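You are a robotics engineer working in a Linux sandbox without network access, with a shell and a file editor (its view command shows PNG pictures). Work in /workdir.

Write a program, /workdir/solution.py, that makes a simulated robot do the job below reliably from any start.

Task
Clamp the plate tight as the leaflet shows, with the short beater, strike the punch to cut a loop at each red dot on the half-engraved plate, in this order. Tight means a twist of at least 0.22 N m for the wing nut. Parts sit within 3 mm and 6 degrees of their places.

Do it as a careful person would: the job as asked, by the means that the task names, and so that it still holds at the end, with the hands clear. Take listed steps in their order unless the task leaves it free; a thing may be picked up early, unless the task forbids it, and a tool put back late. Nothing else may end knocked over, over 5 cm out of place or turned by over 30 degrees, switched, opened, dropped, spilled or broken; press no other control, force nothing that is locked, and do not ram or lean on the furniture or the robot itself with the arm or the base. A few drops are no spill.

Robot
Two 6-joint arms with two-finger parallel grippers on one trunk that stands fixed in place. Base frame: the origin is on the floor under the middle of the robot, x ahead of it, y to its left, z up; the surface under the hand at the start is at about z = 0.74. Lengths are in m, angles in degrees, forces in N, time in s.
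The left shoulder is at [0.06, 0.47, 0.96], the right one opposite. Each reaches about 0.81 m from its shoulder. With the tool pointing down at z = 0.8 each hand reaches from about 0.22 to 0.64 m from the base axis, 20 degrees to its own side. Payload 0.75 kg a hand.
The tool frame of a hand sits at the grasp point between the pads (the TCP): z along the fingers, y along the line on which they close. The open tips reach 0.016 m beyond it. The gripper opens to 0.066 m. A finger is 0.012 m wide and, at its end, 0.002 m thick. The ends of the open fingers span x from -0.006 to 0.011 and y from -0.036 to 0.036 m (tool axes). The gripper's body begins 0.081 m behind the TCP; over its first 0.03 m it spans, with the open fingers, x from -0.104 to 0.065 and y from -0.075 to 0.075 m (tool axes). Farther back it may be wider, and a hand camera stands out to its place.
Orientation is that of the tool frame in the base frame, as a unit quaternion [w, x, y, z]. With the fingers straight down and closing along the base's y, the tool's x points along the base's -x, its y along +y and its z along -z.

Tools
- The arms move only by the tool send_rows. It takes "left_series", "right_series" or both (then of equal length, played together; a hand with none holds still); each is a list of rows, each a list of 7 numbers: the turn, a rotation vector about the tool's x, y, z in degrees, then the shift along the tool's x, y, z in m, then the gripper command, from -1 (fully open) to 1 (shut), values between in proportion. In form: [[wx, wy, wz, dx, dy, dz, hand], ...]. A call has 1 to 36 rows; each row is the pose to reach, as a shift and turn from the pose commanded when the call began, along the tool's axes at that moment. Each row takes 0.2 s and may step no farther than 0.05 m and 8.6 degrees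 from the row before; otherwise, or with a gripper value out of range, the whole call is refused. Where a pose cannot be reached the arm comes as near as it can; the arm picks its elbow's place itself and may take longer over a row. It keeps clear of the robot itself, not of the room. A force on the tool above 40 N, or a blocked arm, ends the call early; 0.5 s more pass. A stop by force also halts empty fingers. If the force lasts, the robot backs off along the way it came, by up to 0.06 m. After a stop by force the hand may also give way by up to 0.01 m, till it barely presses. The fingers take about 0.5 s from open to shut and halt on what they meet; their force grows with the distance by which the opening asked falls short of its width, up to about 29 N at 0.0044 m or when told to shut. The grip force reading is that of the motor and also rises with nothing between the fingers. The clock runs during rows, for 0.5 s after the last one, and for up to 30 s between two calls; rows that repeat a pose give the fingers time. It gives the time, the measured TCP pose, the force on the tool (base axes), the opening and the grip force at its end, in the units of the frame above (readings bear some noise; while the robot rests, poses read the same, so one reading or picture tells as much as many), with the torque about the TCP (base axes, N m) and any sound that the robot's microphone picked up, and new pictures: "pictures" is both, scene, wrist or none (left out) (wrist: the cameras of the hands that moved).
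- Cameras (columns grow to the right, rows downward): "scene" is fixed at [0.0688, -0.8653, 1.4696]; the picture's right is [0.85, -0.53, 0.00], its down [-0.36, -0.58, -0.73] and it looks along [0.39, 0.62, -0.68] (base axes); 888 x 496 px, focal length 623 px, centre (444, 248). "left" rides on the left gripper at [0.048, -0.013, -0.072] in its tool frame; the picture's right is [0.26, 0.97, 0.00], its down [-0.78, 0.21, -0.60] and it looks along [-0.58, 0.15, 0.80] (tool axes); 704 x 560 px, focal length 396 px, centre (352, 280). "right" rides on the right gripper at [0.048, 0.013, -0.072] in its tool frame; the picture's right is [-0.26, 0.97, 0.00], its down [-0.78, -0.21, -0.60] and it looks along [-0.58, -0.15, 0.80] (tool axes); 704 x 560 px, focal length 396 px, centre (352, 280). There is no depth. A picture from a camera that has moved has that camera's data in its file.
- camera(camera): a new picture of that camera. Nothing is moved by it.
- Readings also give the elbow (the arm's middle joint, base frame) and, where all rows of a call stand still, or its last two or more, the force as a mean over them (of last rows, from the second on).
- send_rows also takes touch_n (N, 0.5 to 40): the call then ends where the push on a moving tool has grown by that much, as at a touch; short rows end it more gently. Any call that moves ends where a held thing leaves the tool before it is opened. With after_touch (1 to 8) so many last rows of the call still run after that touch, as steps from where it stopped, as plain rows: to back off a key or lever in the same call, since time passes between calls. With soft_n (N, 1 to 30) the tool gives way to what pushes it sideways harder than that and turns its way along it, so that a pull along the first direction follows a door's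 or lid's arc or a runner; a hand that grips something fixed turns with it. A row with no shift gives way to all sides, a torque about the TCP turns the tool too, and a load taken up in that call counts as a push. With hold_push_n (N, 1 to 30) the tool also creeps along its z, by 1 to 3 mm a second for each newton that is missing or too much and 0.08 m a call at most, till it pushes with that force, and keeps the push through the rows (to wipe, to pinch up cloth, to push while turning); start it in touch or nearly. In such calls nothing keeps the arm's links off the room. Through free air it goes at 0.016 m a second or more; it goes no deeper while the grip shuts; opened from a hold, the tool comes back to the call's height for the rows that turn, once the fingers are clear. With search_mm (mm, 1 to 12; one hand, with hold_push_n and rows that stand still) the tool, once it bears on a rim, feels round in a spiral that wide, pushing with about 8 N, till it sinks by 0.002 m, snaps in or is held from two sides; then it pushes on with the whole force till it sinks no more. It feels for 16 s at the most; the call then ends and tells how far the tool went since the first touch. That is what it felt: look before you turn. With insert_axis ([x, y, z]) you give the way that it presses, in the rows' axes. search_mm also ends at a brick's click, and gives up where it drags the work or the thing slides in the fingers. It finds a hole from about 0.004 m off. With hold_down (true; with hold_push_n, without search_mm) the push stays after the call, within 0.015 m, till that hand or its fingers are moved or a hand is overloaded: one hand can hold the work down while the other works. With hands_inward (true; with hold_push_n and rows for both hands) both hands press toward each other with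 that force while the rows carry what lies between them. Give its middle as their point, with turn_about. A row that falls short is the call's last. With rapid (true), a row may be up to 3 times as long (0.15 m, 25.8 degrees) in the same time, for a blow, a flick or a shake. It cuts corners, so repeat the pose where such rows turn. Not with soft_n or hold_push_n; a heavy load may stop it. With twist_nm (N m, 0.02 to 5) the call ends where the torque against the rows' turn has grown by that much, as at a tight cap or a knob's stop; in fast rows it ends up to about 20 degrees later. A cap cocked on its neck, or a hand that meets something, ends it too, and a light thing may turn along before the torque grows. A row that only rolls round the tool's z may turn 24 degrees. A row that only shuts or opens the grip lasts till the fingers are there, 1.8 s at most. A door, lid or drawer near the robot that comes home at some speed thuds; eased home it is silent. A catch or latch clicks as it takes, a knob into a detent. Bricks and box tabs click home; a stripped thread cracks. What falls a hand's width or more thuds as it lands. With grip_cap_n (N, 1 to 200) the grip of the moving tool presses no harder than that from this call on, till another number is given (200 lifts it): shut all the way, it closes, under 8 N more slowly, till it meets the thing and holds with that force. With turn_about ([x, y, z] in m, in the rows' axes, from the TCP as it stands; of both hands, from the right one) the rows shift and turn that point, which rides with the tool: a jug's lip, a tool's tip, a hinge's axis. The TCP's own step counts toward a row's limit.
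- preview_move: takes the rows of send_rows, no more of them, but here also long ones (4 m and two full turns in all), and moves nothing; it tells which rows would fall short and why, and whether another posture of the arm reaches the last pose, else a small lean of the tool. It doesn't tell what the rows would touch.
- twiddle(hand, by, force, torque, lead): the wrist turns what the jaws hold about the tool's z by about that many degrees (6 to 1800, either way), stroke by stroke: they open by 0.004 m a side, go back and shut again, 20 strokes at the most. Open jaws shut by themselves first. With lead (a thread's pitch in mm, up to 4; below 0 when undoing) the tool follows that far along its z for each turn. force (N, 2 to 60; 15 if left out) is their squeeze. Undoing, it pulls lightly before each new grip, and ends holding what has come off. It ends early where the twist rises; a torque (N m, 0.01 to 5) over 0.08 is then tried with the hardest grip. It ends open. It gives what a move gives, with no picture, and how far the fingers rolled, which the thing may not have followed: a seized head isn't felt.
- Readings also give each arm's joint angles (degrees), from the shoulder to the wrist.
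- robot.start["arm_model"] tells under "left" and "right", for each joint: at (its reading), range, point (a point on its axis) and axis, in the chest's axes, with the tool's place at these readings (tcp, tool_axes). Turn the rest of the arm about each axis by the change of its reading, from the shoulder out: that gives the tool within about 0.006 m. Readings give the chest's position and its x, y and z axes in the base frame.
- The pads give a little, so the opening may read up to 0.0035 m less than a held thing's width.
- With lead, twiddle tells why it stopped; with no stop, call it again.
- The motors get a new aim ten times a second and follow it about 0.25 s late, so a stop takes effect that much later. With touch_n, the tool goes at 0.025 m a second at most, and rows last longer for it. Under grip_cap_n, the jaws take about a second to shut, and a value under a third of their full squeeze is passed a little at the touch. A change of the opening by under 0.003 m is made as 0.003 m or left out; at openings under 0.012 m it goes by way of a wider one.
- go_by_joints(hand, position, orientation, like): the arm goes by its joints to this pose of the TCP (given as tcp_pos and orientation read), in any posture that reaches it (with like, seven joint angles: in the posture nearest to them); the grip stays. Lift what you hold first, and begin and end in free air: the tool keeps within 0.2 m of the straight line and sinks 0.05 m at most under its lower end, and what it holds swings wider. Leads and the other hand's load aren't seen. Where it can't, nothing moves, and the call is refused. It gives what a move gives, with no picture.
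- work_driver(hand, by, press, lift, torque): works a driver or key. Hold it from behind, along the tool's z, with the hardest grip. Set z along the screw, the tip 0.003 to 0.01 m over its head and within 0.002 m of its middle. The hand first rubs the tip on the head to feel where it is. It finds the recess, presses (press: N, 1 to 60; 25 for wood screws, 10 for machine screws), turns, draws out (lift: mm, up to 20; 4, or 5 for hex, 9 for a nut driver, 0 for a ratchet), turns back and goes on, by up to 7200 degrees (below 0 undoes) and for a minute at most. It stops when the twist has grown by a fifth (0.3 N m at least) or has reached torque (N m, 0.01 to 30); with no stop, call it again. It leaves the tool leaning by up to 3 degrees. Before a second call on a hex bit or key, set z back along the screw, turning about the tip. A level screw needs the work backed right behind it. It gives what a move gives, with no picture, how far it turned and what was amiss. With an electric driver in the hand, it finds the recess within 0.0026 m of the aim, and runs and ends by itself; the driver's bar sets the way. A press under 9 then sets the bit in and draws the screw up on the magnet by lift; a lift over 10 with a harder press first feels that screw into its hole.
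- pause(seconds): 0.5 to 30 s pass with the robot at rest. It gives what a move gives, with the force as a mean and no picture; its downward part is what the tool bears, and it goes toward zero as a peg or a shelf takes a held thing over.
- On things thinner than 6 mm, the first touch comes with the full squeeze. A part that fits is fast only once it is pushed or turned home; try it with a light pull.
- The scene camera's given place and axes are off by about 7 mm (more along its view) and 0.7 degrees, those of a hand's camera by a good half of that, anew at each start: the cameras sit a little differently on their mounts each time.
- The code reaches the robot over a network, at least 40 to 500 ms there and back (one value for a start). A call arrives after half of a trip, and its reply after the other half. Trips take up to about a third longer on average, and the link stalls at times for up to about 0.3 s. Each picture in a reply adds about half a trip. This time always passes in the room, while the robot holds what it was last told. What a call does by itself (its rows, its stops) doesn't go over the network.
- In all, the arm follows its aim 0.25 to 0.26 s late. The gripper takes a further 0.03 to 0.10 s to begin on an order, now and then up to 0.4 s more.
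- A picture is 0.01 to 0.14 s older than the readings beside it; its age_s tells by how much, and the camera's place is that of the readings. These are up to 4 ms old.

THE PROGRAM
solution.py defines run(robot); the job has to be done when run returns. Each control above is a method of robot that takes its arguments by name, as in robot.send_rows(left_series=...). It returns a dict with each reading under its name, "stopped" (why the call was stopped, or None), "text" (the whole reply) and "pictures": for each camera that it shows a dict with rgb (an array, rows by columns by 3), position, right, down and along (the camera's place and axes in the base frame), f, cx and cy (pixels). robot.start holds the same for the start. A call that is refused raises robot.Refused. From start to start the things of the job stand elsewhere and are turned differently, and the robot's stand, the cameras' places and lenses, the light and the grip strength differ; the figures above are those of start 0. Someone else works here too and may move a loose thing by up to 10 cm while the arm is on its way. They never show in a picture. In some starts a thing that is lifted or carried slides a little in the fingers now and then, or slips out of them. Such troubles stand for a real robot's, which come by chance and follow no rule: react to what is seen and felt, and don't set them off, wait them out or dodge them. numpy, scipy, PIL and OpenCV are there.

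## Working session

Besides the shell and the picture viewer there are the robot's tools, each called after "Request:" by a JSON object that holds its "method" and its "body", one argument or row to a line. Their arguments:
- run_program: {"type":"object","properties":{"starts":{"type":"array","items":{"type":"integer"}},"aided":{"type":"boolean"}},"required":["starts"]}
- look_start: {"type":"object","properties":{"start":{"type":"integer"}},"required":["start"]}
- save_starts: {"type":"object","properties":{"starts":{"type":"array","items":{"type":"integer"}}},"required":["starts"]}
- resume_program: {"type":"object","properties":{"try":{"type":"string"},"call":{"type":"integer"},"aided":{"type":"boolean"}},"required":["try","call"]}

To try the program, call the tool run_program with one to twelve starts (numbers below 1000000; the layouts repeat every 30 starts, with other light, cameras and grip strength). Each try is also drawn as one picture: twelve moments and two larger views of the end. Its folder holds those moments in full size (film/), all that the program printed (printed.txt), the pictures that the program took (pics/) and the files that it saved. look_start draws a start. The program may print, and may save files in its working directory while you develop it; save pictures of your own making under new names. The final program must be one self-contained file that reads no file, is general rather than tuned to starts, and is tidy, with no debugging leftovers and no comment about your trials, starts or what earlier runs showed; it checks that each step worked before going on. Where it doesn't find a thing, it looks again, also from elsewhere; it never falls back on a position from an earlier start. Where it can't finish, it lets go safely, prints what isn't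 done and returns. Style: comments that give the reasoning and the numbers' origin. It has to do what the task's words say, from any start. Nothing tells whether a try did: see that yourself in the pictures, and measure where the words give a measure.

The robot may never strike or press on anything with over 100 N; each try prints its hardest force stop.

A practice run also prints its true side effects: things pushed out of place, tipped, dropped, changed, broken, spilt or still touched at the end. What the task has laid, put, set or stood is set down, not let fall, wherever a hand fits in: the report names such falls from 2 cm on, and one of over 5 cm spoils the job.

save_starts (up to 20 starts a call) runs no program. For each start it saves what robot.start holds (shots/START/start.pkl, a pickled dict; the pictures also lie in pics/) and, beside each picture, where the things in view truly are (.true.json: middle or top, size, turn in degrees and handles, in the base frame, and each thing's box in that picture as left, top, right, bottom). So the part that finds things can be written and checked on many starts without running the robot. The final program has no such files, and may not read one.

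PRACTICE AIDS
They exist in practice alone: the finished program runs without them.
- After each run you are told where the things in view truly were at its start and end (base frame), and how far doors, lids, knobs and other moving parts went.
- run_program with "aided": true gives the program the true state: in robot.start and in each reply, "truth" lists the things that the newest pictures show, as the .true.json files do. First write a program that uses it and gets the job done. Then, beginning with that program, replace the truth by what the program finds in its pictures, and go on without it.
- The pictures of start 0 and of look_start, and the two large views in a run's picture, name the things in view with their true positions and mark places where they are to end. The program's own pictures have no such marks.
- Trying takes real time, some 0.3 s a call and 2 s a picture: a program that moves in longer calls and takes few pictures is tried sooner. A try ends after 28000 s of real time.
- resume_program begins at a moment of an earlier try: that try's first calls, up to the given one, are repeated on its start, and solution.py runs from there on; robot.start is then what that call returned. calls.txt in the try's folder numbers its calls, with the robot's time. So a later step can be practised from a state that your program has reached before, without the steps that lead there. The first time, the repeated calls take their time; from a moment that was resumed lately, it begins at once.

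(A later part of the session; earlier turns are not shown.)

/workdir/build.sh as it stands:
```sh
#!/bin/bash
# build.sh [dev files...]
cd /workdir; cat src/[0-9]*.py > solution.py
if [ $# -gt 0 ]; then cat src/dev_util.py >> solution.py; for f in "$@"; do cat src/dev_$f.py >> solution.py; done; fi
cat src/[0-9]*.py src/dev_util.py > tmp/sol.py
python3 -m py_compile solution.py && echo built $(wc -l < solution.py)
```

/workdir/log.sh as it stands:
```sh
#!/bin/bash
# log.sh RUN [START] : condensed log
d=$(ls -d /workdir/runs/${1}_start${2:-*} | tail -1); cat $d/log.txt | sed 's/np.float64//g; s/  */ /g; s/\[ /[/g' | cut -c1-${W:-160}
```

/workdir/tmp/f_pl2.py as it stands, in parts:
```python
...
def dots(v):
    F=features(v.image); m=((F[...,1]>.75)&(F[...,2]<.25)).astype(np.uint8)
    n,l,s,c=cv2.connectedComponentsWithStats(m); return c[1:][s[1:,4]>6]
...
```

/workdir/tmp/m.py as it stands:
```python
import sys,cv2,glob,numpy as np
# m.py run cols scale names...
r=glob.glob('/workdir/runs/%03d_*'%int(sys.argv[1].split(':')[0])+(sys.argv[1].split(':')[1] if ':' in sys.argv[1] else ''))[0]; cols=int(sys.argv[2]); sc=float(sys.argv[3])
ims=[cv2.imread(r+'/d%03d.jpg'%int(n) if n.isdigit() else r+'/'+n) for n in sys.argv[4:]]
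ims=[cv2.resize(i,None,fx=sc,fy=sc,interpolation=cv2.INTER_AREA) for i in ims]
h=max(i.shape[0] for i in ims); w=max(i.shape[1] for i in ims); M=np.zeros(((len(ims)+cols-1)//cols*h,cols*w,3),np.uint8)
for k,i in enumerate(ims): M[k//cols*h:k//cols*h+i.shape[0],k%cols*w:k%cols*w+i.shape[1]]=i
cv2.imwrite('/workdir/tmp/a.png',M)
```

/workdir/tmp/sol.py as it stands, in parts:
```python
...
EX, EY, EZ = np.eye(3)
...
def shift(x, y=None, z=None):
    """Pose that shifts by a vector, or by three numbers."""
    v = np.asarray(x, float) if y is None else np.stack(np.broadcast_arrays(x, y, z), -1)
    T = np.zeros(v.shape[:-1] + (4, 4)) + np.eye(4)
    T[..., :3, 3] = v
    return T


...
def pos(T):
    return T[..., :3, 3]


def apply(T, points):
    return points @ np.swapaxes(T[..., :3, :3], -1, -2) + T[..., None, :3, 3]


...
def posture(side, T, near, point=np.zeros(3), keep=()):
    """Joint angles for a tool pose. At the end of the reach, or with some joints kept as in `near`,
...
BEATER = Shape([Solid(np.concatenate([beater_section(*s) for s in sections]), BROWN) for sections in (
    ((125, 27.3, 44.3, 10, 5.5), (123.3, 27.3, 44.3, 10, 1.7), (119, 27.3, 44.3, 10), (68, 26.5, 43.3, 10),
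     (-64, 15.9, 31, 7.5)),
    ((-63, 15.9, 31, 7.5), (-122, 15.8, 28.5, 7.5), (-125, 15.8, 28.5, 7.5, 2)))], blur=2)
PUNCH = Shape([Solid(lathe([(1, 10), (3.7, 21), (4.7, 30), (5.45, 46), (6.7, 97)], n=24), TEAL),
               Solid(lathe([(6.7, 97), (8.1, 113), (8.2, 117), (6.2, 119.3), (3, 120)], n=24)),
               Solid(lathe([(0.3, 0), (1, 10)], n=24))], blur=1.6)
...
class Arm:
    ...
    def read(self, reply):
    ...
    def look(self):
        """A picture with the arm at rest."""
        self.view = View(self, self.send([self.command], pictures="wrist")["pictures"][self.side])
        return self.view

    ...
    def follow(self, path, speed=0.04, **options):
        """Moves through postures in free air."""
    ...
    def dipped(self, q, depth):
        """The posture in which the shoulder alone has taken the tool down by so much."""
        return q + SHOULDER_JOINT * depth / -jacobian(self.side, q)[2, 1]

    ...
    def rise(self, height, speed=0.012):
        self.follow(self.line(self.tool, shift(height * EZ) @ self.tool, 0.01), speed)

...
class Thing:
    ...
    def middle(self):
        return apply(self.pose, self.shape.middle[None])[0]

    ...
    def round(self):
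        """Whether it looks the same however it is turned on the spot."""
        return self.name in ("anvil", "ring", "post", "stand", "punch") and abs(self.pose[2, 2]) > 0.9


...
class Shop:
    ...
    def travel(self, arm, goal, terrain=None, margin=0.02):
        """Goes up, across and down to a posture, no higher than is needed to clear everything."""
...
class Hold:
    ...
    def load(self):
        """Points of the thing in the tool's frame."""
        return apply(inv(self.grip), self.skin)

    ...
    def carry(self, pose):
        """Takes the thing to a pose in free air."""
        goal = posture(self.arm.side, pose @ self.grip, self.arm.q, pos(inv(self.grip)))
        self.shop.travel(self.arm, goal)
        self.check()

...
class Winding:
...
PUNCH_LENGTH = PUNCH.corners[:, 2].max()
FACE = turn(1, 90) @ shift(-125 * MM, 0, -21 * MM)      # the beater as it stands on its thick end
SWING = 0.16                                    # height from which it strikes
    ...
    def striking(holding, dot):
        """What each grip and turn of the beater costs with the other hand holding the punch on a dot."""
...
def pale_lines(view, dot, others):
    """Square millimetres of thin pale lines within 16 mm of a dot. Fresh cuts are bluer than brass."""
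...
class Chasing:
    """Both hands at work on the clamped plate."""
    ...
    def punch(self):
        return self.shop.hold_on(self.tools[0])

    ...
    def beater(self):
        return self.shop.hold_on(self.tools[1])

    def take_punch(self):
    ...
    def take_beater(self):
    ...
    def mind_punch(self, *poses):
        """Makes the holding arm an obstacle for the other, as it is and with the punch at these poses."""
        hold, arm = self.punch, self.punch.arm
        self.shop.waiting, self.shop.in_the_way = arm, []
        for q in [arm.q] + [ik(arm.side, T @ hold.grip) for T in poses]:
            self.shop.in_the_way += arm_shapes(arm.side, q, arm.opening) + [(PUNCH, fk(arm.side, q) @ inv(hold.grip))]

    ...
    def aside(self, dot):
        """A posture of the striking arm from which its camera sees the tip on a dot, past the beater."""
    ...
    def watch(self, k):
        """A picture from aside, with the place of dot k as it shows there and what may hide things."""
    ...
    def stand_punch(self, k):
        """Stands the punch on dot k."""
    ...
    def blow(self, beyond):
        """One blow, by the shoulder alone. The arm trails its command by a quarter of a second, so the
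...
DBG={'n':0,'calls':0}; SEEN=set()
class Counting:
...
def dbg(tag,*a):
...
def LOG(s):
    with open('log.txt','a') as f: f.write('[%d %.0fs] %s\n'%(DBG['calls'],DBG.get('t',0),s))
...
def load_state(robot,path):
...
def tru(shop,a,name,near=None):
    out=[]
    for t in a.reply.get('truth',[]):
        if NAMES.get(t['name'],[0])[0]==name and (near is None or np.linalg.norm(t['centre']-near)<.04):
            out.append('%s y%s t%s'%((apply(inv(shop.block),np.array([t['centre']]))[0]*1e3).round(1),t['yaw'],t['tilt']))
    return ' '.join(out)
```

View /workdir/tmp/a.png

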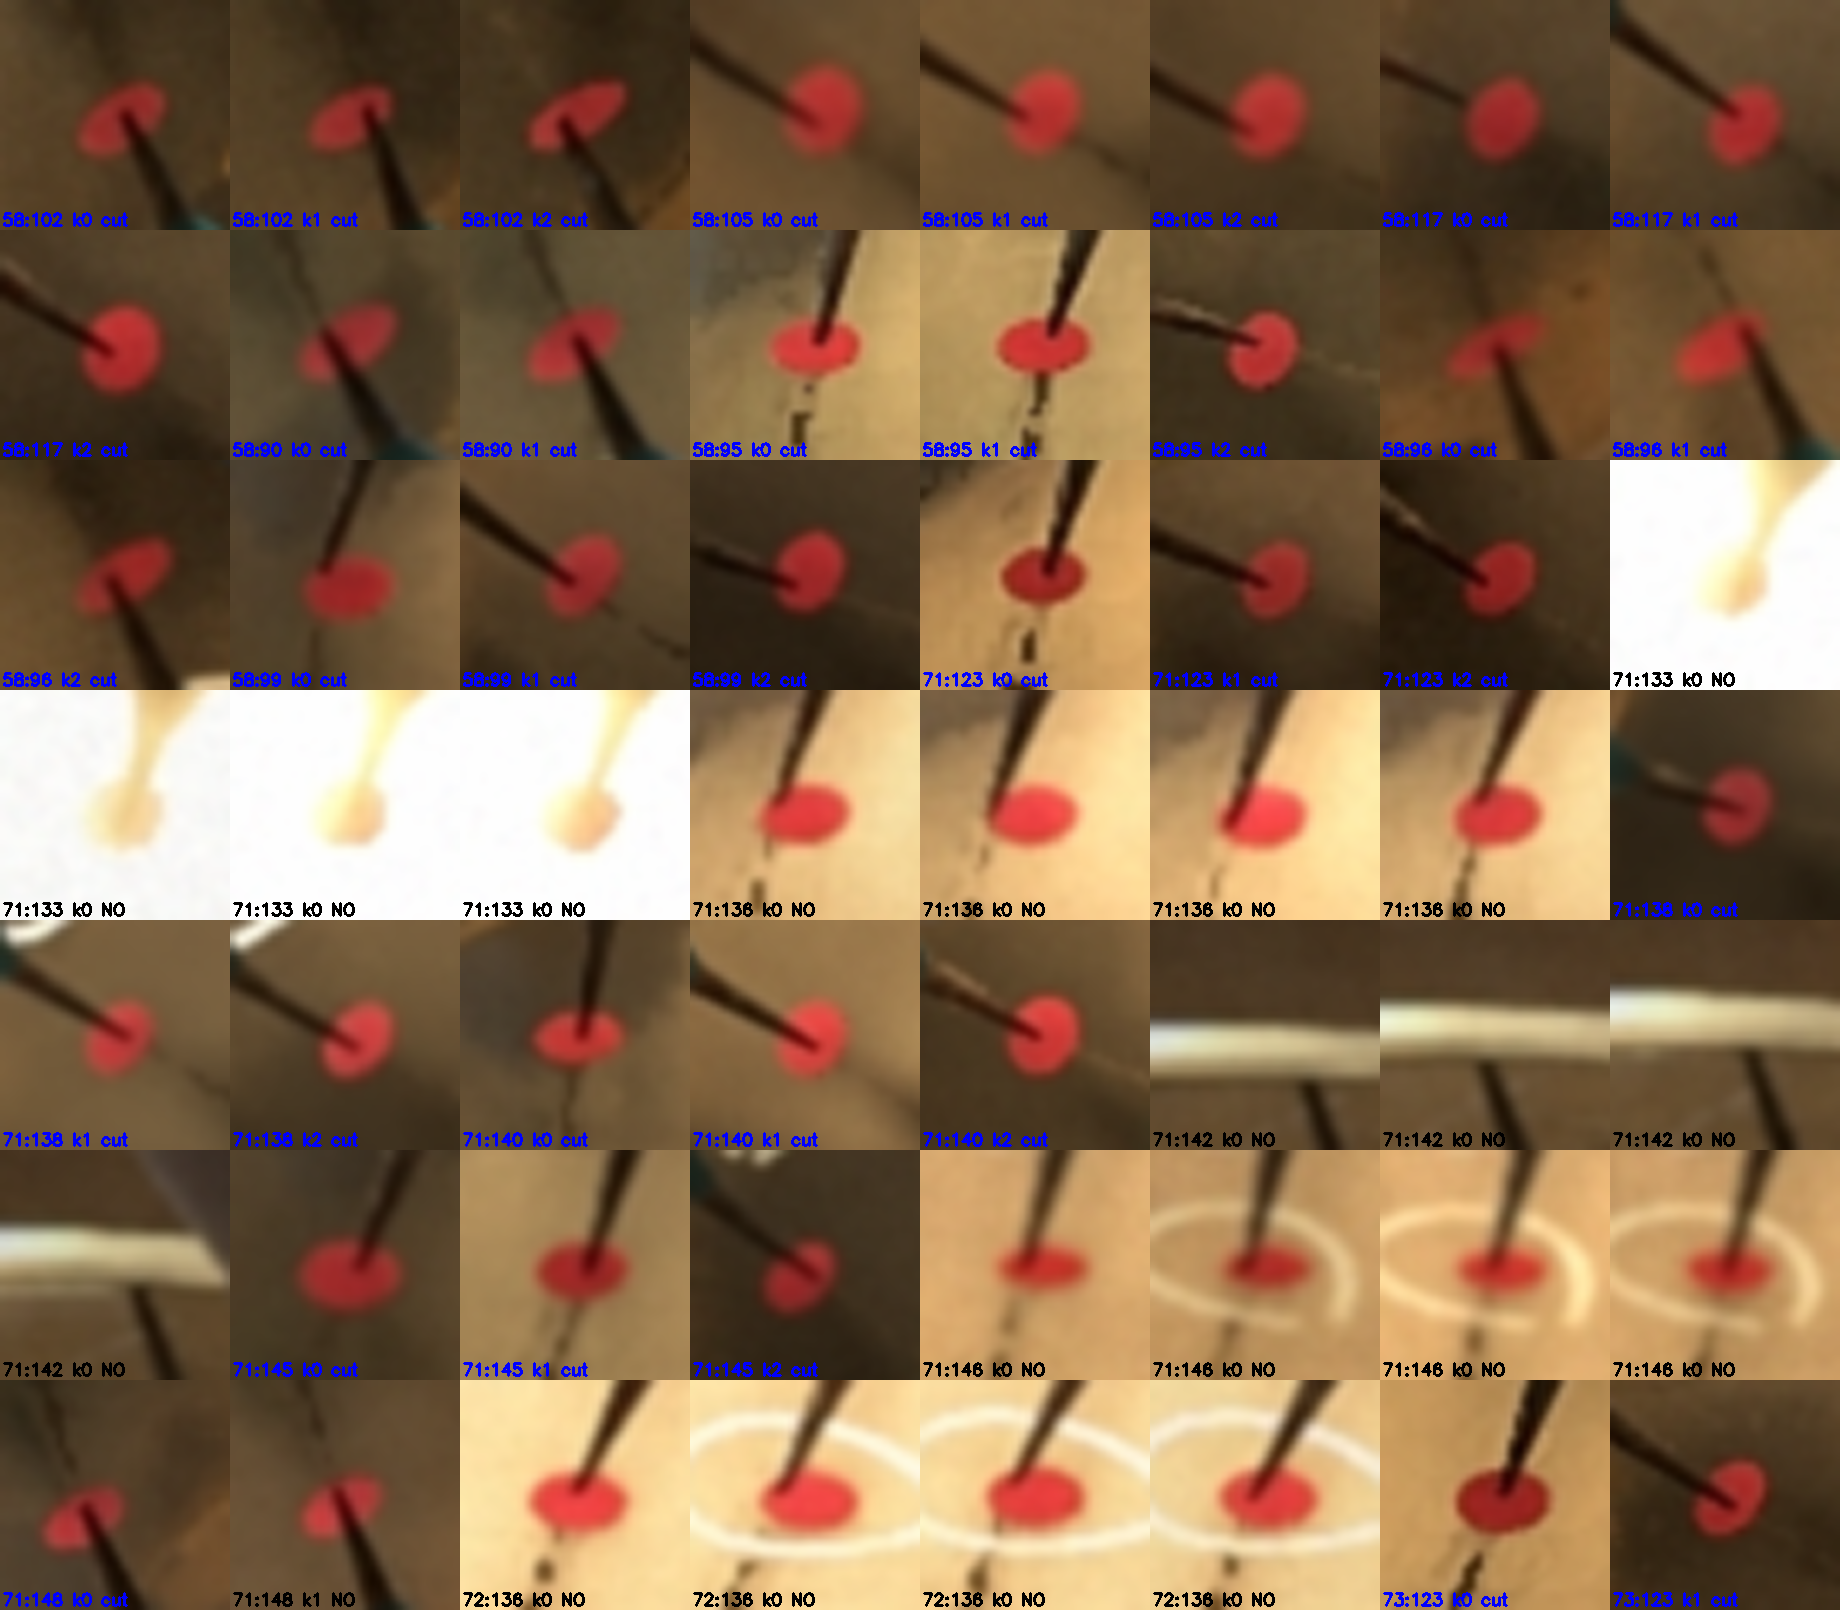

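```bash
cd /workdir/tmp; cat > tip3.py <<'E'
import pickle,re,numpy as np
E=pickle.load(open('tips.pkl','rb'))
def vec(l): return [np.array(x.split(),float) for x in re.findall(r'\[([-\d. e]+)\]',l.split(']',1)[1])]
for a,b in zip(E,E[1:]):
    if a['kind']=='pre':
        g0,g1=vec(a['watch'])[1],vec(b['watch'])[1]; w=b['line'].split()
        print(a['r'],w[3],w[4],'cut' if float(w[6])-float(w[5])>35 else 'NO ','grip',g0.round(0),'change',(g1-g0).round(1),re.findall(r't\d+',a['line'])[-1:], 'cal',vec(a['watch'])[0].round(), 'bias',vec(a['line'])[3].round())
E
python3 tip3.py
```

```text
58:102 0 0.058 cut grip [-10.   1.  -1.  -1.  -0.  -0.] change [10.  -1.3  2.1  0.1 -1.8  0.2] ['t1'] cal [1. 2. 0.] bias [0. 0. 0.]
58:102 1 0.058 cut grip [-11.   1.  -1.  -0.  -3.  -1.] change [ 5.  -0.4 -0.3  0.1 -1.3  0.7] ['t2'] cal [1. 1. 0.] bias [ 1.  1. -2.]
58:102 2 0.058 cut grip [ 1. -0. -0. -0. -3. -0.] change [-3.5 -1.6  0.4 -0.1 -1.6  1.4] ['t2'] cal [ 1.  3. -0.] bias [ 1.  1. -3.]
58:105 0 0.058 cut grip [-3.  0.  0. -1. -1. -0.] change [ 0.9 -0.1 -0.3  0.2 -2.  -0. ] ['t1'] cal [-2. -1.  0.] bias [0. 0. 0.]
58:105 1 0.058 cut grip [ 3. -0. -1. -0. -2.  0.] change [-1.1  0.  -0.4 -0.2 -2.6 -0.6] ['t3'] cal [-1. -2.  0.] bias [ 2. -1. -1.]
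58:105 2 0.058 cut grip [ 0.  0. -1. -1. -4. -0.] change [-3.8  0.2  0.5  0.  -0.3  0.4] ['t4'] cal [-1. -2.  0.] bias [ 2. -0. -0.]
58:117 0 0.058 cut grip [ 1.  0.  0.  0. -0.  0.] change [ 0.1 -0.1 -0.7 -0.1 -0.7  0. ] ['t3'] cal [ 1. -1.  1.] bias [-0.  2. -2.]
58:117 1 0.058 cut grip [ 0.  0. -1.  0. -1.  0.] change [ 2.1  0.1 -1.8  0.1 -1.4  0.1] ['t2'] cal [ 1. -0.  0.] bias [ 2. -0. -1.]
58:117 2 0.058 cut grip [ 4.  0. -2. -0. -1.  0.] change [ 0.6 -0.1 -1.2  0.1 -3.2  0.3] ['t2'] cal [ 1. -0. -1.] bias [ 3. -0. -1.]
58:90 0 0.058 cut grip [-3. -0.  3. -0.  2.  0.] change [10.7  1.2  0.1 -0.1 -1.8 -0.4] ['t1'] cal [ 1. -1. -0.] bias [ 3. -3. -5.]
58:90 1 0.058 cut grip [ 7.  1.  3. -0.  0. -0.] change [-4.6 -1.6  0.2  0.1 -2.5  0.3] ['t1'] cal [ 1. -1. -0.] bias [ 5. -3. -5.]
58:95 0 0.058 cut grip [ 1.  0.  1. -0.  1.  0.] change [-2.2 -0.3  0.2 -0.  -1.1  0.5] ['t1'] cal [ 0. -1. -0.] bias [-2.  0.  1.]
58:95 1 0.058 cut grip [-0.  0.  1. -0. -0.  1.] change [-0.7 -0.  -0.1  0.  -1.3  0. ] ['t2'] cal [ 0. -0.  0.] bias [ 1. -0.  0.]
58:95 2 0.058 cut grip [-4.  0. -0. -0. -2.  1.] change [ 4.5  0.6 -1.8  0.1 -2.3 -0.6] ['t3'] cal [ 0. -4. -1.] bias [ 1. -0.  0.]
58:96 0 0.058 cut grip [-6.  1.  1.  0.  1.  0.] change [-1.9 -0.9 -1.6 -0.2 -3.4  1.3] ['t1'] cal [ 1. -1. -1.] bias [0. 0. 0.]
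58:96 1 0.058 cut grip [ 1. -1.  2.  0. -2.  2.] change [-0.9 -0.4 -1.6 -0.1 -3.2  0.4] ['t2'] cal [ 1. -2. -1.] bias [ 2. -2. -2.]
58:96 2 0.058 cut grip [ 1. -1.  0. -0. -6.  2.] change [-2.3 -1.6 -0.9 -0.2 -2.7  1.1] ['t1'] cal [ 1. -0. -2.] bias [ 5. -3. -3.]
58:99 0 0.058 cut grip [-2.  0.  2.  0.  0.  1.] change [-3.4  0.1 -0.7 -0.2 -2.1 -0.1] ['t5'] cal [ 1. -1. -1.] bias [ 4.  0. -3.]
58:99 1 0.058 cut grip [-7.  0. -0.  0. -2.  1.] change [ 5.6  0.4 -2.5  0.1 -2.7 -0.5] ['t2'] cal [ 1. -1. -1.] bias [ 4.  0. -3.]
58:99 2 0.058 cut grip [ 0.  0. -2.  0. -4.  0.] change [-6.5  0.1 -0.2 -0.2 -0.6  0.4] ['t2'] cal [ 1. -1. -0.] bias [ 3. -1. -2.]
71:123 0 0.058 cut grip [ 1. -0.  0. -0. -0.  1.] change [-4.7  0.2 -1.1  0.1 -1.8 -0.4] ['t1'] cal [-0.  0.  0.] bias [ 2. -2. -1.]
71:123 1 0.058 cut grip [-3.  0. -0. -0. -2.  0.] change [-1.5 -0.1  0.5 -0.1 -0.2 -0.2] ['t2'] cal [-1. -1.  1.] bias [ 2. -2. -1.]
71:123 2 0.058 cut grip [-5. -0. -0. -1. -2.  0.] change [-5.4 -0.3 -1.3 -0.1 -2.2  0.4] ['t3'] cal [-1.  0. -1.] bias [ 3. -3. -1.]
71:133 0 0.058 NO  grip [-3.  1. -0.  0. -1. -0.] change [ 2.6 -0.3 -0.3 -0.  -2.9  0.6] ['t3'] cal [-0. -2. -0.] bias [ 2. -2. -1.]
71:133 0 0.068 NO  grip [-1.  1.  0.  0. -4.  0.] change [ 0.2  0.5 -0.4 -0.  -3.2 -0.7] ['t3'] cal [ 0. -1.  0.] bias [ 2. -1. -1.]
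71:133 0 0.078 NO  grip [-1.  1. -1.  0. -7. -0.] change [-0.3  0.5  0.3 -0.1 -2.  -0.1] ['t3'] cal [ 1. -1. -0.] bias [ 2. -1. -0.]
71:133 0 0.078 NO  grip [ -2.   2.  -1.  -0. -10.  -0.] change [ 6.4  0.1  2.8  0.4  0.1 -1.1] ['t2'] cal [ 1. -1. -0.] bias [ 3. -1. -1.]
71:136 0 0.058 NO  grip [ 2.  0.  1. -0.  0.  0.] change [ 1.7  0.2 -0.6 -0.  -5.3  0.5] ['t3'] cal [-1. -3. -1.] bias [ 2. -4. -3.]
71:136 0 0.068 NO  grip [ 1.  0. -0. -0. -3. -0.] change [ 1.7  0.2 -0.8 -0.  -5.3  0.3] ['t4'] cal [-0. -3. -1.] bias [ 2. -5. -3.]
71:136 0 0.078 NO  grip [ 2.  0. -1. -0. -7. -0.] change [ 0.4  0.2 -1.4  0.1 -4.9 -0.1] ['t2'] cal [-0. -3. -1.] bias [ 3. -5. -3.]
71:136 0 0.078 NO  grip [  2.   1.  -3.  -0. -12.  -1.] change [ 0.7  0.3 -1.5  0.  -4.8 -0.3] ['t5'] cal [-1. -3. -1.] bias [ 3. -4. -3.]
71:138 0 0.058 cut grip [-3. -0.  0. -0.  0.  1.] change [-1.8 -0.4 -0.2 -0.2 -1.2  0.8] ['t0'] cal [-0. -1. -0.] bias [0. 0. 0.]
71:138 1 0.058 cut grip [-4. -0.  0. -0. -1.  1.] change [-0.7  0.2 -0.8 -0.  -2.4 -0.7] ['t1'] cal [-1. -2.  0.] bias [ 1. -0. -1.]
71:138 2 0.058 cut grip [-7. -0. -3. -0. -4.  1.] change [-1.9  0.1  0.5  0.1 -0.1 -0.3] ['t3'] cal [-1. -1. -0.] bias [ 1. -1. -1.]
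71:140 0 0.058 cut grip [-0.  0.  1. -0.  0.  1.] change [-2.5 -0.1  0.1 -0.1 -1.3  0.2] ['t0'] cal [-1. -2. -1.] bias [0. 0. 0.]
71:140 1 0.058 cut grip [ 3.  0. -1. -0. -1.  0.] change [-2.2 -0.2 -0.8 -0.1 -2.   0.1] ['t0'] cal [ 0. -2. -0.] bias [ 1.  1. -1.]
71:140 2 0.058 cut grip [ 2.  0. -1. -0. -2.  0.] change [-2.2 -0.2 -0.3 -0.  -1.5  0.3] ['t1'] cal [ 1. -2. -0.] bias [ 1. -0. -2.]
71:142 0 0.058 NO  grip [11. -1.  4.  0.  0. -0.] change [-0.4  0.1 -0.1 -0.1 -2.8  0.2] ['t3'] cal [-2.  0. -0.] bias [ 1. -2. -3.]
71:142 0 0.068 NO  grip [ 9. -0.  4. -0. -3. -0.] change [ 0.4 -0.1 -0.2  0.  -2.7 -0.1] ['t3'] cal [-0. -0. -0.] bias [ 2. -1. -4.]
71:142 0 0.078 NO  grip [ 9. -0.  4. -0. -6. -0.] change [-1.1 -0.1 -1.7  0.1 -3.2  0.2] ['t3'] cal [-0. -0. -1.] bias [ 2. -1. -4.]
71:142 0 0.078 NO  grip [ 9. -1.  2. -0. -8. -0.] change [-1.4 -0.1 -0.1 -0.1 -3.4  1.1] ['t2'] cal [-0. -0. -1.] bias [ 2. -0. -4.]
71:145 0 0.058 cut grip [-1.  1.  1.  0. -1.  0.] change [ 0.7  0.2  1.6 -0.1  0.6 -0.3] ['t2'] cal [ 0.  0. -0.] bias [ 1.  2. -2.]
71:145 1 0.058 cut grip [-2.  0.  1.  0. -1.  0.] change [ 2.6  0.5 -0.6  0.1 -1.2 -0.1] ['t0'] cal [ 1.  1. -0.] bias [ 1.  0. -2.]
71:145 2 0.058 cut grip [-0.  0. -1.  0. -4. -0.] change [-2.6 -0.4  1.5 -0.2  0.9  1. ] ['t1'] cal [ 1. -1. -2.] bias [ 3.  0. -2.]
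71:146 0 0.058 NO  grip [-4.  0.  3. -0. -0.  1.] change [-0.4 -0.1  0.1 -0.1 -0.6 -0.2] ['t0'] cal [-1. -3. -1.] bias [0. 0. 0.]
71:146 0 0.068 NO  grip [-5.  0.  3. -0. -1.  1.] change [-2.7 -0.  -1.  -0.1 -1.9  0.1] ['t1'] cal [-1. -3. -1.] bias [ 1. -0. -1.]
71:146 0 0.078 NO  grip [-7.  0.  2. -1. -3.  1.] change [-3.9  0.2 -1.7  0.1 -2.3 -0.5] ['t2'] cal [-1. -3. -1.] bias [ 1. -1. -1.]
71:146 0 0.078 NO  grip [-11.   0.   0.  -0.  -5.   0.] change [-2.8  0.5 -2.1 -0.  -3.7 -0.4] ['t1'] cal [-1. -3. -1.] bias [ 1. -0. -1.]
71:148 0 0.058 cut grip [-3.  1. -4.  0. -1. -1.] change [-4.1 -1.2 -0.1 -0.1 -2.8  1.4] ['t2'] cal [3. 3. 1.] bias [ 5.  2. -2.]
71:148 1 0.058 NO  grip [-8. -0. -4. -0. -4.  1.] change [0. 0. 0. 0. 0. 0.] ['t2'] cal [2. 2. 1.] bias [ 6.  2. -2.]
72:136 0 0.058 NO  grip [-1. -0.  0. -0.  0.  1.] change [-0.4  0.4  0.4  0.1 -2.1 -0.1] ['t2'] cal [-2. -2. -0.] bias [ 3. -4. -3.]
72:136 0 0.068 NO  grip [-1.  0.  1.  0. -2.  1.] change [-2.  -0.2 -0.9 -0.1 -2.1  0. ] ['t1'] cal [-2. -2. -0.] bias [ 3. -4. -3.]
72:136 0 0.078 NO  grip [-3.  0. -0.  0. -4.  1.] change [-1.9  0.9 -0.8  0.2 -2.7 -1.1] ['t3'] cal [-1. -2. -0.] bias [ 4. -4. -3.]
72:136 0 0.078 NO  grip [-5.  1. -1.  0. -7. -0.] change [-0.9  0.6 -1.6  0.3 -3.7 -1. ] ['t4'] cal [-1. -2. -0.] bias [ 4. -5. -3.]
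73:123 0 0.058 cut grip [-1. -0.  1. -0. -0.  1.] change [ 0.4 -0.6  1.1 -0.2  0.4  1.2] ['t1'] cal [0. 1. 1.] bias [0. 0. 0.]
73:123 1 0.058 cut grip [-1. -1.  2. -1. -0.  2.] change [-2.4 -0.4 -1.  -0.2 -1.4 -0.2] ['t1'] cal [-0.  0.  0.] bias [ 1. -1.  0.]
```

```bash
cd /workdir; cat > src/dev_p.py <<'E'

import traceback,os
def raw(r,names): return ' '.join('%s %s y%s t%s;'%(t['name'],(np.array(t['centre'])*1e3).round(),t['yaw'],t['tilt']) for t in r.get('truth',[]) if any(n in t['name'] for n in names))
def run(robot):
    try:
        robot=Counting(robot)
        shop=load_state(robot,'/workdir/runs/071_start136/state_tight.pkl')
        for a in shop.arms.values(): a.read(robot.start)
        c=Chasing(shop)
        c.take_punch(); c.punch.carry(shift(c.dots[0] + 0.03 * EZ) @ c.holding.end); c.mind_punch(); c.take_beater()
        for k in (0,1,2,0):
            goal = shift(c.dots[k] + c.bias) @ c.holding.end
            c.mind_punch(goal, shift(0.02 * EZ) @ goal)
            c.post = c.aside(c.dots[k]); shop.travel(c.beater.arm, c.post)
            c.stand_punch(k)
            hold,arm=c.beater,c.beater.arm
            head = shift(pos(c.punch.pose @ shift(PUNCH_LENGTH * EZ)) - c.bias) @ c.striking.end @ FACE
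            touch = posture(arm.side, head @ hold.grip, arm.q)
            shop.travel(arm, arm.dipped(touch,-SWING)); arm.follow([arm.dipped(touch,-.012)],.02)
            v=c.punch.arm.look(); dbg('near',v,raw(c.punch.arm.reply,('beater','punch')),'believed beater',apply(hold.pose,BEATER.middle[None])[0]*1e3,'punch',apply(c.punch.pose,PUNCH.middle[None])[0]*1e3,c.bias*1e3)
            r=robot.camera(camera='scene'); cv2.imwrite('scene%d.png'%DBG['n'],r['pictures']['scene']['rgb'][:,:,::-1]); dbg('scene',raw(r,('beater','punch')))
            arm.follow([arm.dipped(touch,-SWING)],.03)
            c.blow(.058)
            dbg('blow',k,.058,c.blank[k],pale_lines(*c.watch(k)),tru(shop,arm,'punch'))
            c.punch.arm.rise(0.015, 0.006); c.mind_punch()
    except Exception: LOG(traceback.format_exc()); raise
E
./build.sh p
```

```text
built 3061
```

Request:
{"method": "resume_program", "body": {
  "try": "071_start136",
  "call": 1361,
  "aided": true
}}

```text
start 136: the program ran to its end; ended at 2849 s after 151 calls; force stops 0; side effects: chase punch is still touched; chase beater does not stay where it was left; picture: runs/074_start136/film.png
truly, at the start (base frame, m): round anvil middle [0.371, 0.39, 0.749], turned 174.0 degrees; leather ring middle [0.623, 0.205, 0.749], turned -98.0 degrees; half-engraved plate middle [0.411, 0.251, 0.754], turned -94.0 degrees; heel post middle [0.403, -0.368, 0.76], turned -153.0 degrees; clamp strap middle [0.328, -0.203, 0.746], turned 63.0 degrees; heel post middle [0.544, -0.303, 0.76], turned -145.0 degrees; clamp strap middle [0.68, -0.453, 0.746], turned 30.0 degrees; heel post middle [0.491, -0.26, 0.76], turned 122.0 degrees; clamp strap middle [0.558, -0.244, 0.746], turned 16.0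 degrees; wing nut middle [0.409, -0.273, 0.747], turned -95.0 degrees; wing nut middle [0.345, -0.314, 0.747], turned 66.0 degrees; wing nut middle [0.649, -0.228, 0.747], turned -144.0 degrees; short beater middle [0.456, -0.495, 0.762], turned -38.0 degrees
truly, at the end (base frame, m): half-engraved plate middle [0.505, -0.061, 0.796], turned -91.0 degrees; clamp strap middle [0.452, 0.034, 0.816], turned -59.0 degrees; heel post middle [0.641, -0.06, 0.79], turned 150.0 degrees; clamp strap middle [0.451, -0.153, 0.816], turned 60.0 degrees; heel post middle [0.437, -0.177, 0.79], turned 23.0 degrees; clamp strap middle [0.612, -0.06, 0.816], turned 3.0 degrees; wing nut middle [0.451, 0.034, 0.835], turned 17.0 degrees; wing nut middle [0.613, -0.06, 0.835], turned 117.0 degrees; wing nut middle [0.451, -0.154, 0.835], turned 99.0 degrees; short beater middle [0.531, -0.173, 0.897], turned -122.0 degrees; teal punch middle [0.463, -0.035, 0.867], turned -90.0 degrees; leaflet middle [0.827, -0.011, 0.873], turned -88.0 degrees; punch stand middle [0.618, 0.347, 0.761], turned -114.0 degrees
```

```bash
cd /workdir; W=260 ./log.sh 074 136 | grep -E '\] (near|scene|blow|aside|Trace)|Error' ; W=200 ./log.sh 074 136 | grep -B1 -E '\] (blow|near)' | grep -E 'watch|tip'; ls runs/074_start136
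```

```text
[1384 2625s] aside 0.4258 [20.84 26.44 112.95 74.7 64.2 45.89] 3.934
[1415 2675s] near short beater [452. -35. 1042.] y-92.0 t89; teal punch [459. -37. 851.] y-90.0 t3; punch stand [618. 347. 761.] y-114.0 t0; believed beater [449.53 -40.62 1045.11] punch [457.14 -40.9 850.77] [2.07 -3.35 -2.47] #148
[1416 0s] scene short beater [452. -35. 1042.] y-93.0 t89; teal punch [459. -37. 851.] y-90.0 t3; punch stand [618. 347. 761.] y-114.0 t0;
[1422 2688s] blow 0 0.058 0.5556 54 [-43.3 25. 80.9] y-90.0 t3
[1423 2691s] aside 0.2246 [20.78 22.02 130.7 96.35 61.15 29.56] 5.046
[1449 2733s] near short beater [446. -58. 1045.] y-56.0 t88; teal punch [456. -60. 851.] y-90.0 t3; punch stand [618. 347. 761.] y-114.0 t0; believed beater [443.29 -64.13 1044.63] punch [453.62 -63.35 850.84] [3.3 -2.17 -2.21] #155
[1450 0s] scene short beater [446. -58. 1045.] y-57.0 t88; teal punch [456. -60. 851.] y-90.0 t3; punch stand [618. 347. 761.] y-114.0 t0;
[1456 2746s] blow 1 0.058 0.3333 1.333 [-47.1 2. 80.9] y-90.0 t3
[1457 2749s] aside 0.08189 [17.88 14.75 131.8 84.76 60.77 37.97] 5.567
[1481 2788s] near short beater [453. -76. 1053.] y-62.0 t87; teal punch [461. -82. 851.] y-90.0 t3; believed beater [451.29 -84.73 1047.68] punch [458.44 -84.86 850.57] [3.52 -1.44 -2.04] #162
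[1482 0s] scene short beater [453. -76. 1053.] y-62.0 t87; teal punch [461. -82. 851.] y-90.0 t3;
[1488 2801s] blow 2 0.058 2.667 1.667 [-41. -19. 80.9] y-90.0 t4
[1489 2803s] aside 0.08811 [20.46 25.17 111.63 103.55 29.44 53.19] 3.159
[1504 2832s] near short beater [455. -31. 1053.] y-54.0 t88; teal punch [463. -34. 851.] y-90.0 t5; punch stand [618. 347. 761.] y-114.0 t0; believed beater [453.38 -39.47 1047.45] punch [461.16 -38.03 850.07] [3.54 -0.23 -3.43] #167
[1505 0s] scene short beater [455. -31. 1053.] y-54.0 t88; teal punch [463. -34. 851.] y-90.0 t5; punch stand [618. 347. 761.] y-114.0 t0;
[1511 2846s] blow 0 0.058 0.5556 142 [-39.3 28. 80.9] y-90.0 t5
[1412 2667s] tip m0.61/36 0 [-0.56 0.55 0. ] 0.6919 [-0.01 0.39 0.2 ] [-2.1 3.2 7.3] [1.52 -3.19 -2.67] [-44.3 25. 80.9] y-90.0 t3 #147
[1422 2688s] watch m0.85/86 m0.73/102 [-0.73 -3.5 -1.12] [-4.53 0.04 1.19 -0.44 -0.8 0.21] #149
[1446 2725s] tip m0.50/44 0 [0.41 -0.25 -0. ] 0.5426 [0.62 0.27 0.08] [-2.2 3.4 5.2] [3.09 -2.69 -2.29] [-47.1 2. 80.9] y-90.0 t3 #154
[1456 2746s] watch m0.84/81 m0.56/111 [-0.3 -2.6 -1.19] [-7.57 -0.15 0.38 -0.43 -3.42 0.38] #156
[1478 2780s] tip m0.57/40 0 [0.72 0.58 0. ] 0.9305 [0.59 0.09 -0.03] [-0.4 1.8 4.3] [3.66 -0.95 -2.01] [-42. -19. 80.9] y-90.0 t3 #161
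[1488 2801s] watch m0.79/80 m0.65/69 [-0.42 -2.85 -0.72] [-8.52 0.1 0.08 -0.41 -3.94 0.12] #163
[1501 2823s] tip m0.55/44 0 [1.14 0.55 -0. ] 0.1943 [1.16 1.77 -1.39] [-2. 4.5 5. ] [3.52 -1.44 -2.04] [-40.3 28. 80.9] y-90.0 t5 #166
[1511 2846s] watch m0.83/78 m0.34/136 [0.33 -2.96 -0.88] [-11.47 -0.47 -0.16 -0.61 -4.91 0.94] #168
calls.txt
d138.jpg
d139.jpg
d140.jpg
d141.jpg
d142.jpg
d143.jpg
d144.jpg
d145.jpg
d146.jpg
d147.jpg
d148.jpg
d149.jpg
d150.jpg
d151.jpg
d152.jpg
d153.jpg
d154.jpg
d155.jpg
d156.jpg
d157.jpg
d158.jpg
d159.jpg
d160.jpg
d161.jpg
d162.jpg
d163.jpg
d164.jpg
d165.jpg
d166.jpg
d167.jpg
d168.jpg
film
film.png
log.txt
pics
printed.txt
scene148.png
scene155.png
scene162.png
scene167.png
solution.py
```

```bash
cd /workdir; python3 tmp/m.py 74:136 3 .85 149 156 163 168 148 scene148.png
```

```text
(no output)
```

View /workdir/tmp/a.png

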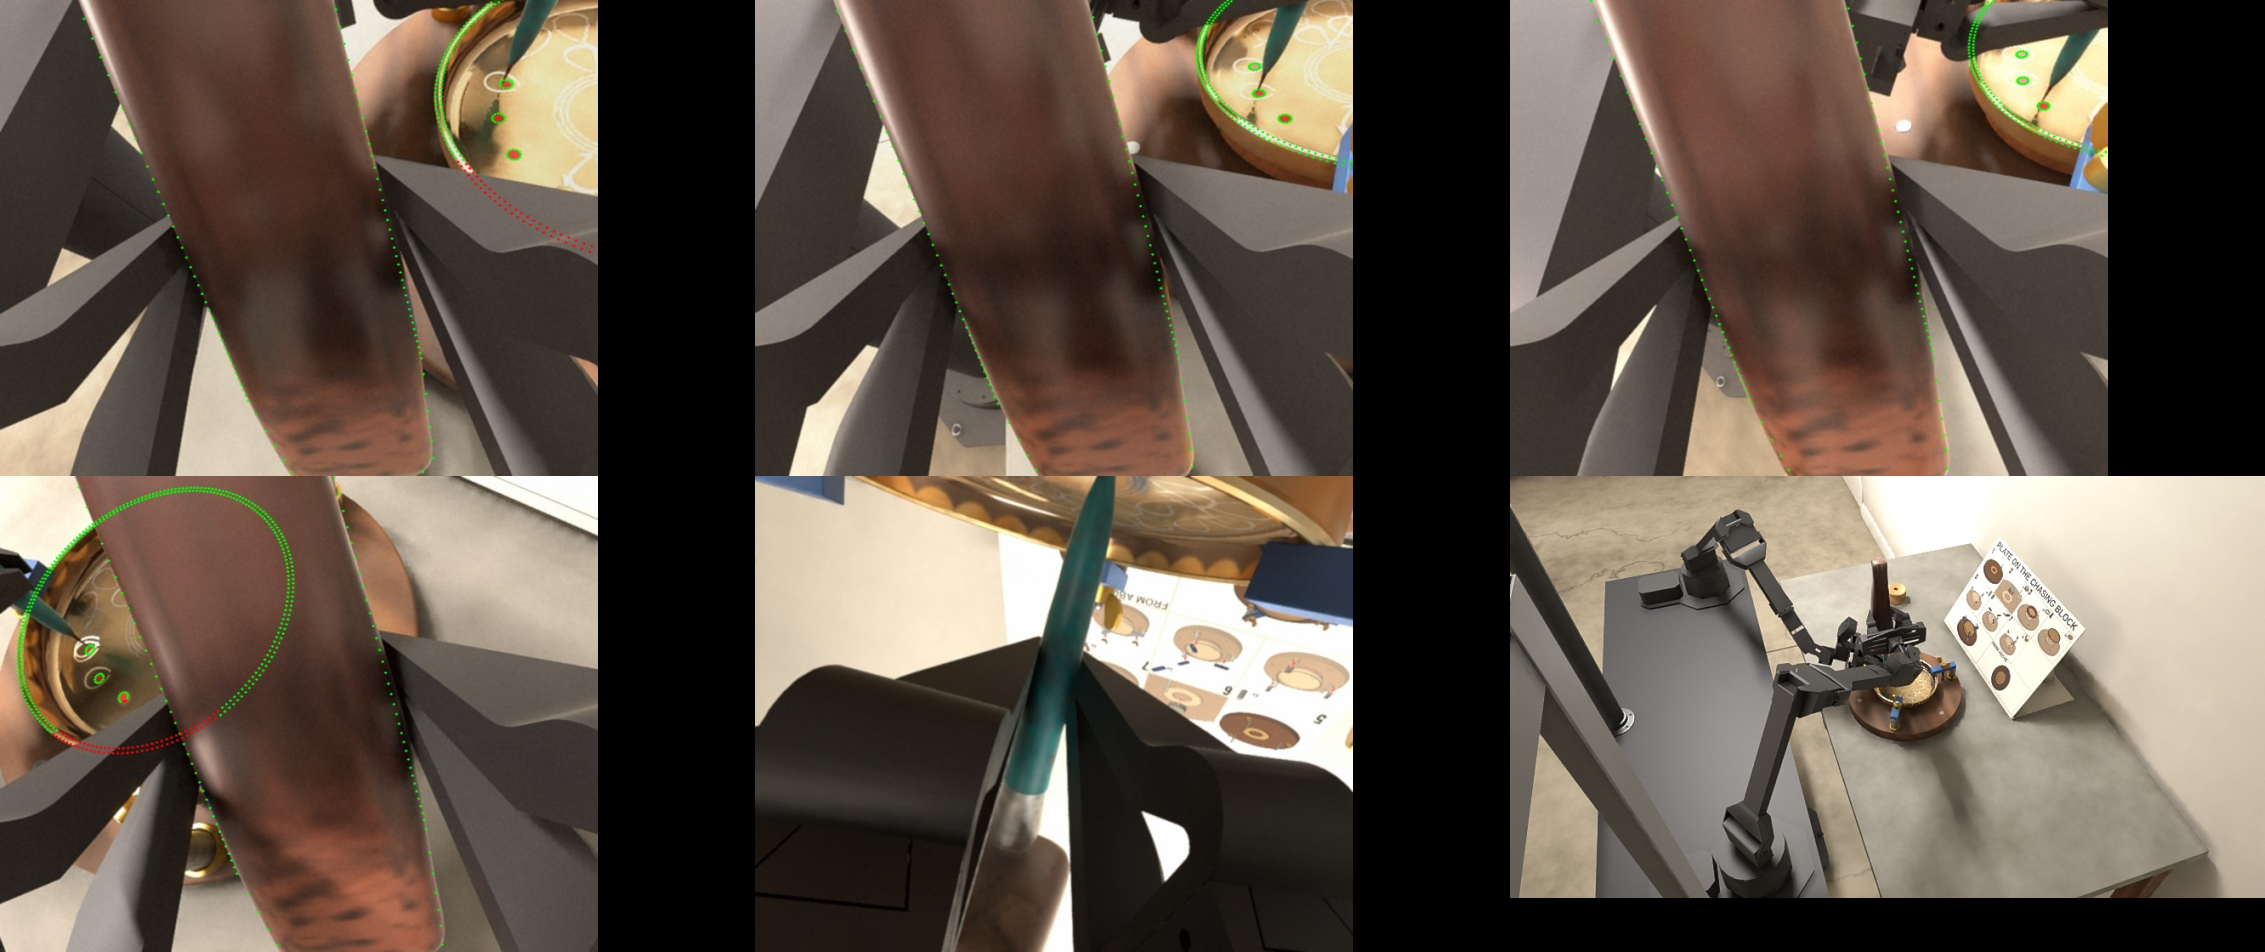

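```bash
cd /workdir; python3 - <<'E'
import cv2,numpy as np,glob,os
fs=sorted(glob.glob('runs/074_start136/pics/*_right.png'),key=lambda f:int(os.path.basename(f).split('_')[0]))
print([os.path.basename(f) for f in fs[-8:]])
ims=[cv2.resize(cv2.imread(f)[150:310,40:200],None,fx=5,fy=5,interpolation=cv2.INTER_CUBIC) for f in fs[-2:]]
cv2.imwrite('tmp/a.png',np.hstack(ims))
E
```

```text
['1506_right.png', '1516_right.png', '1526_right.png', '1537_right.png', '1548_right.png', '1558_right.png', '1571_right.png', '1581_right.png']
```

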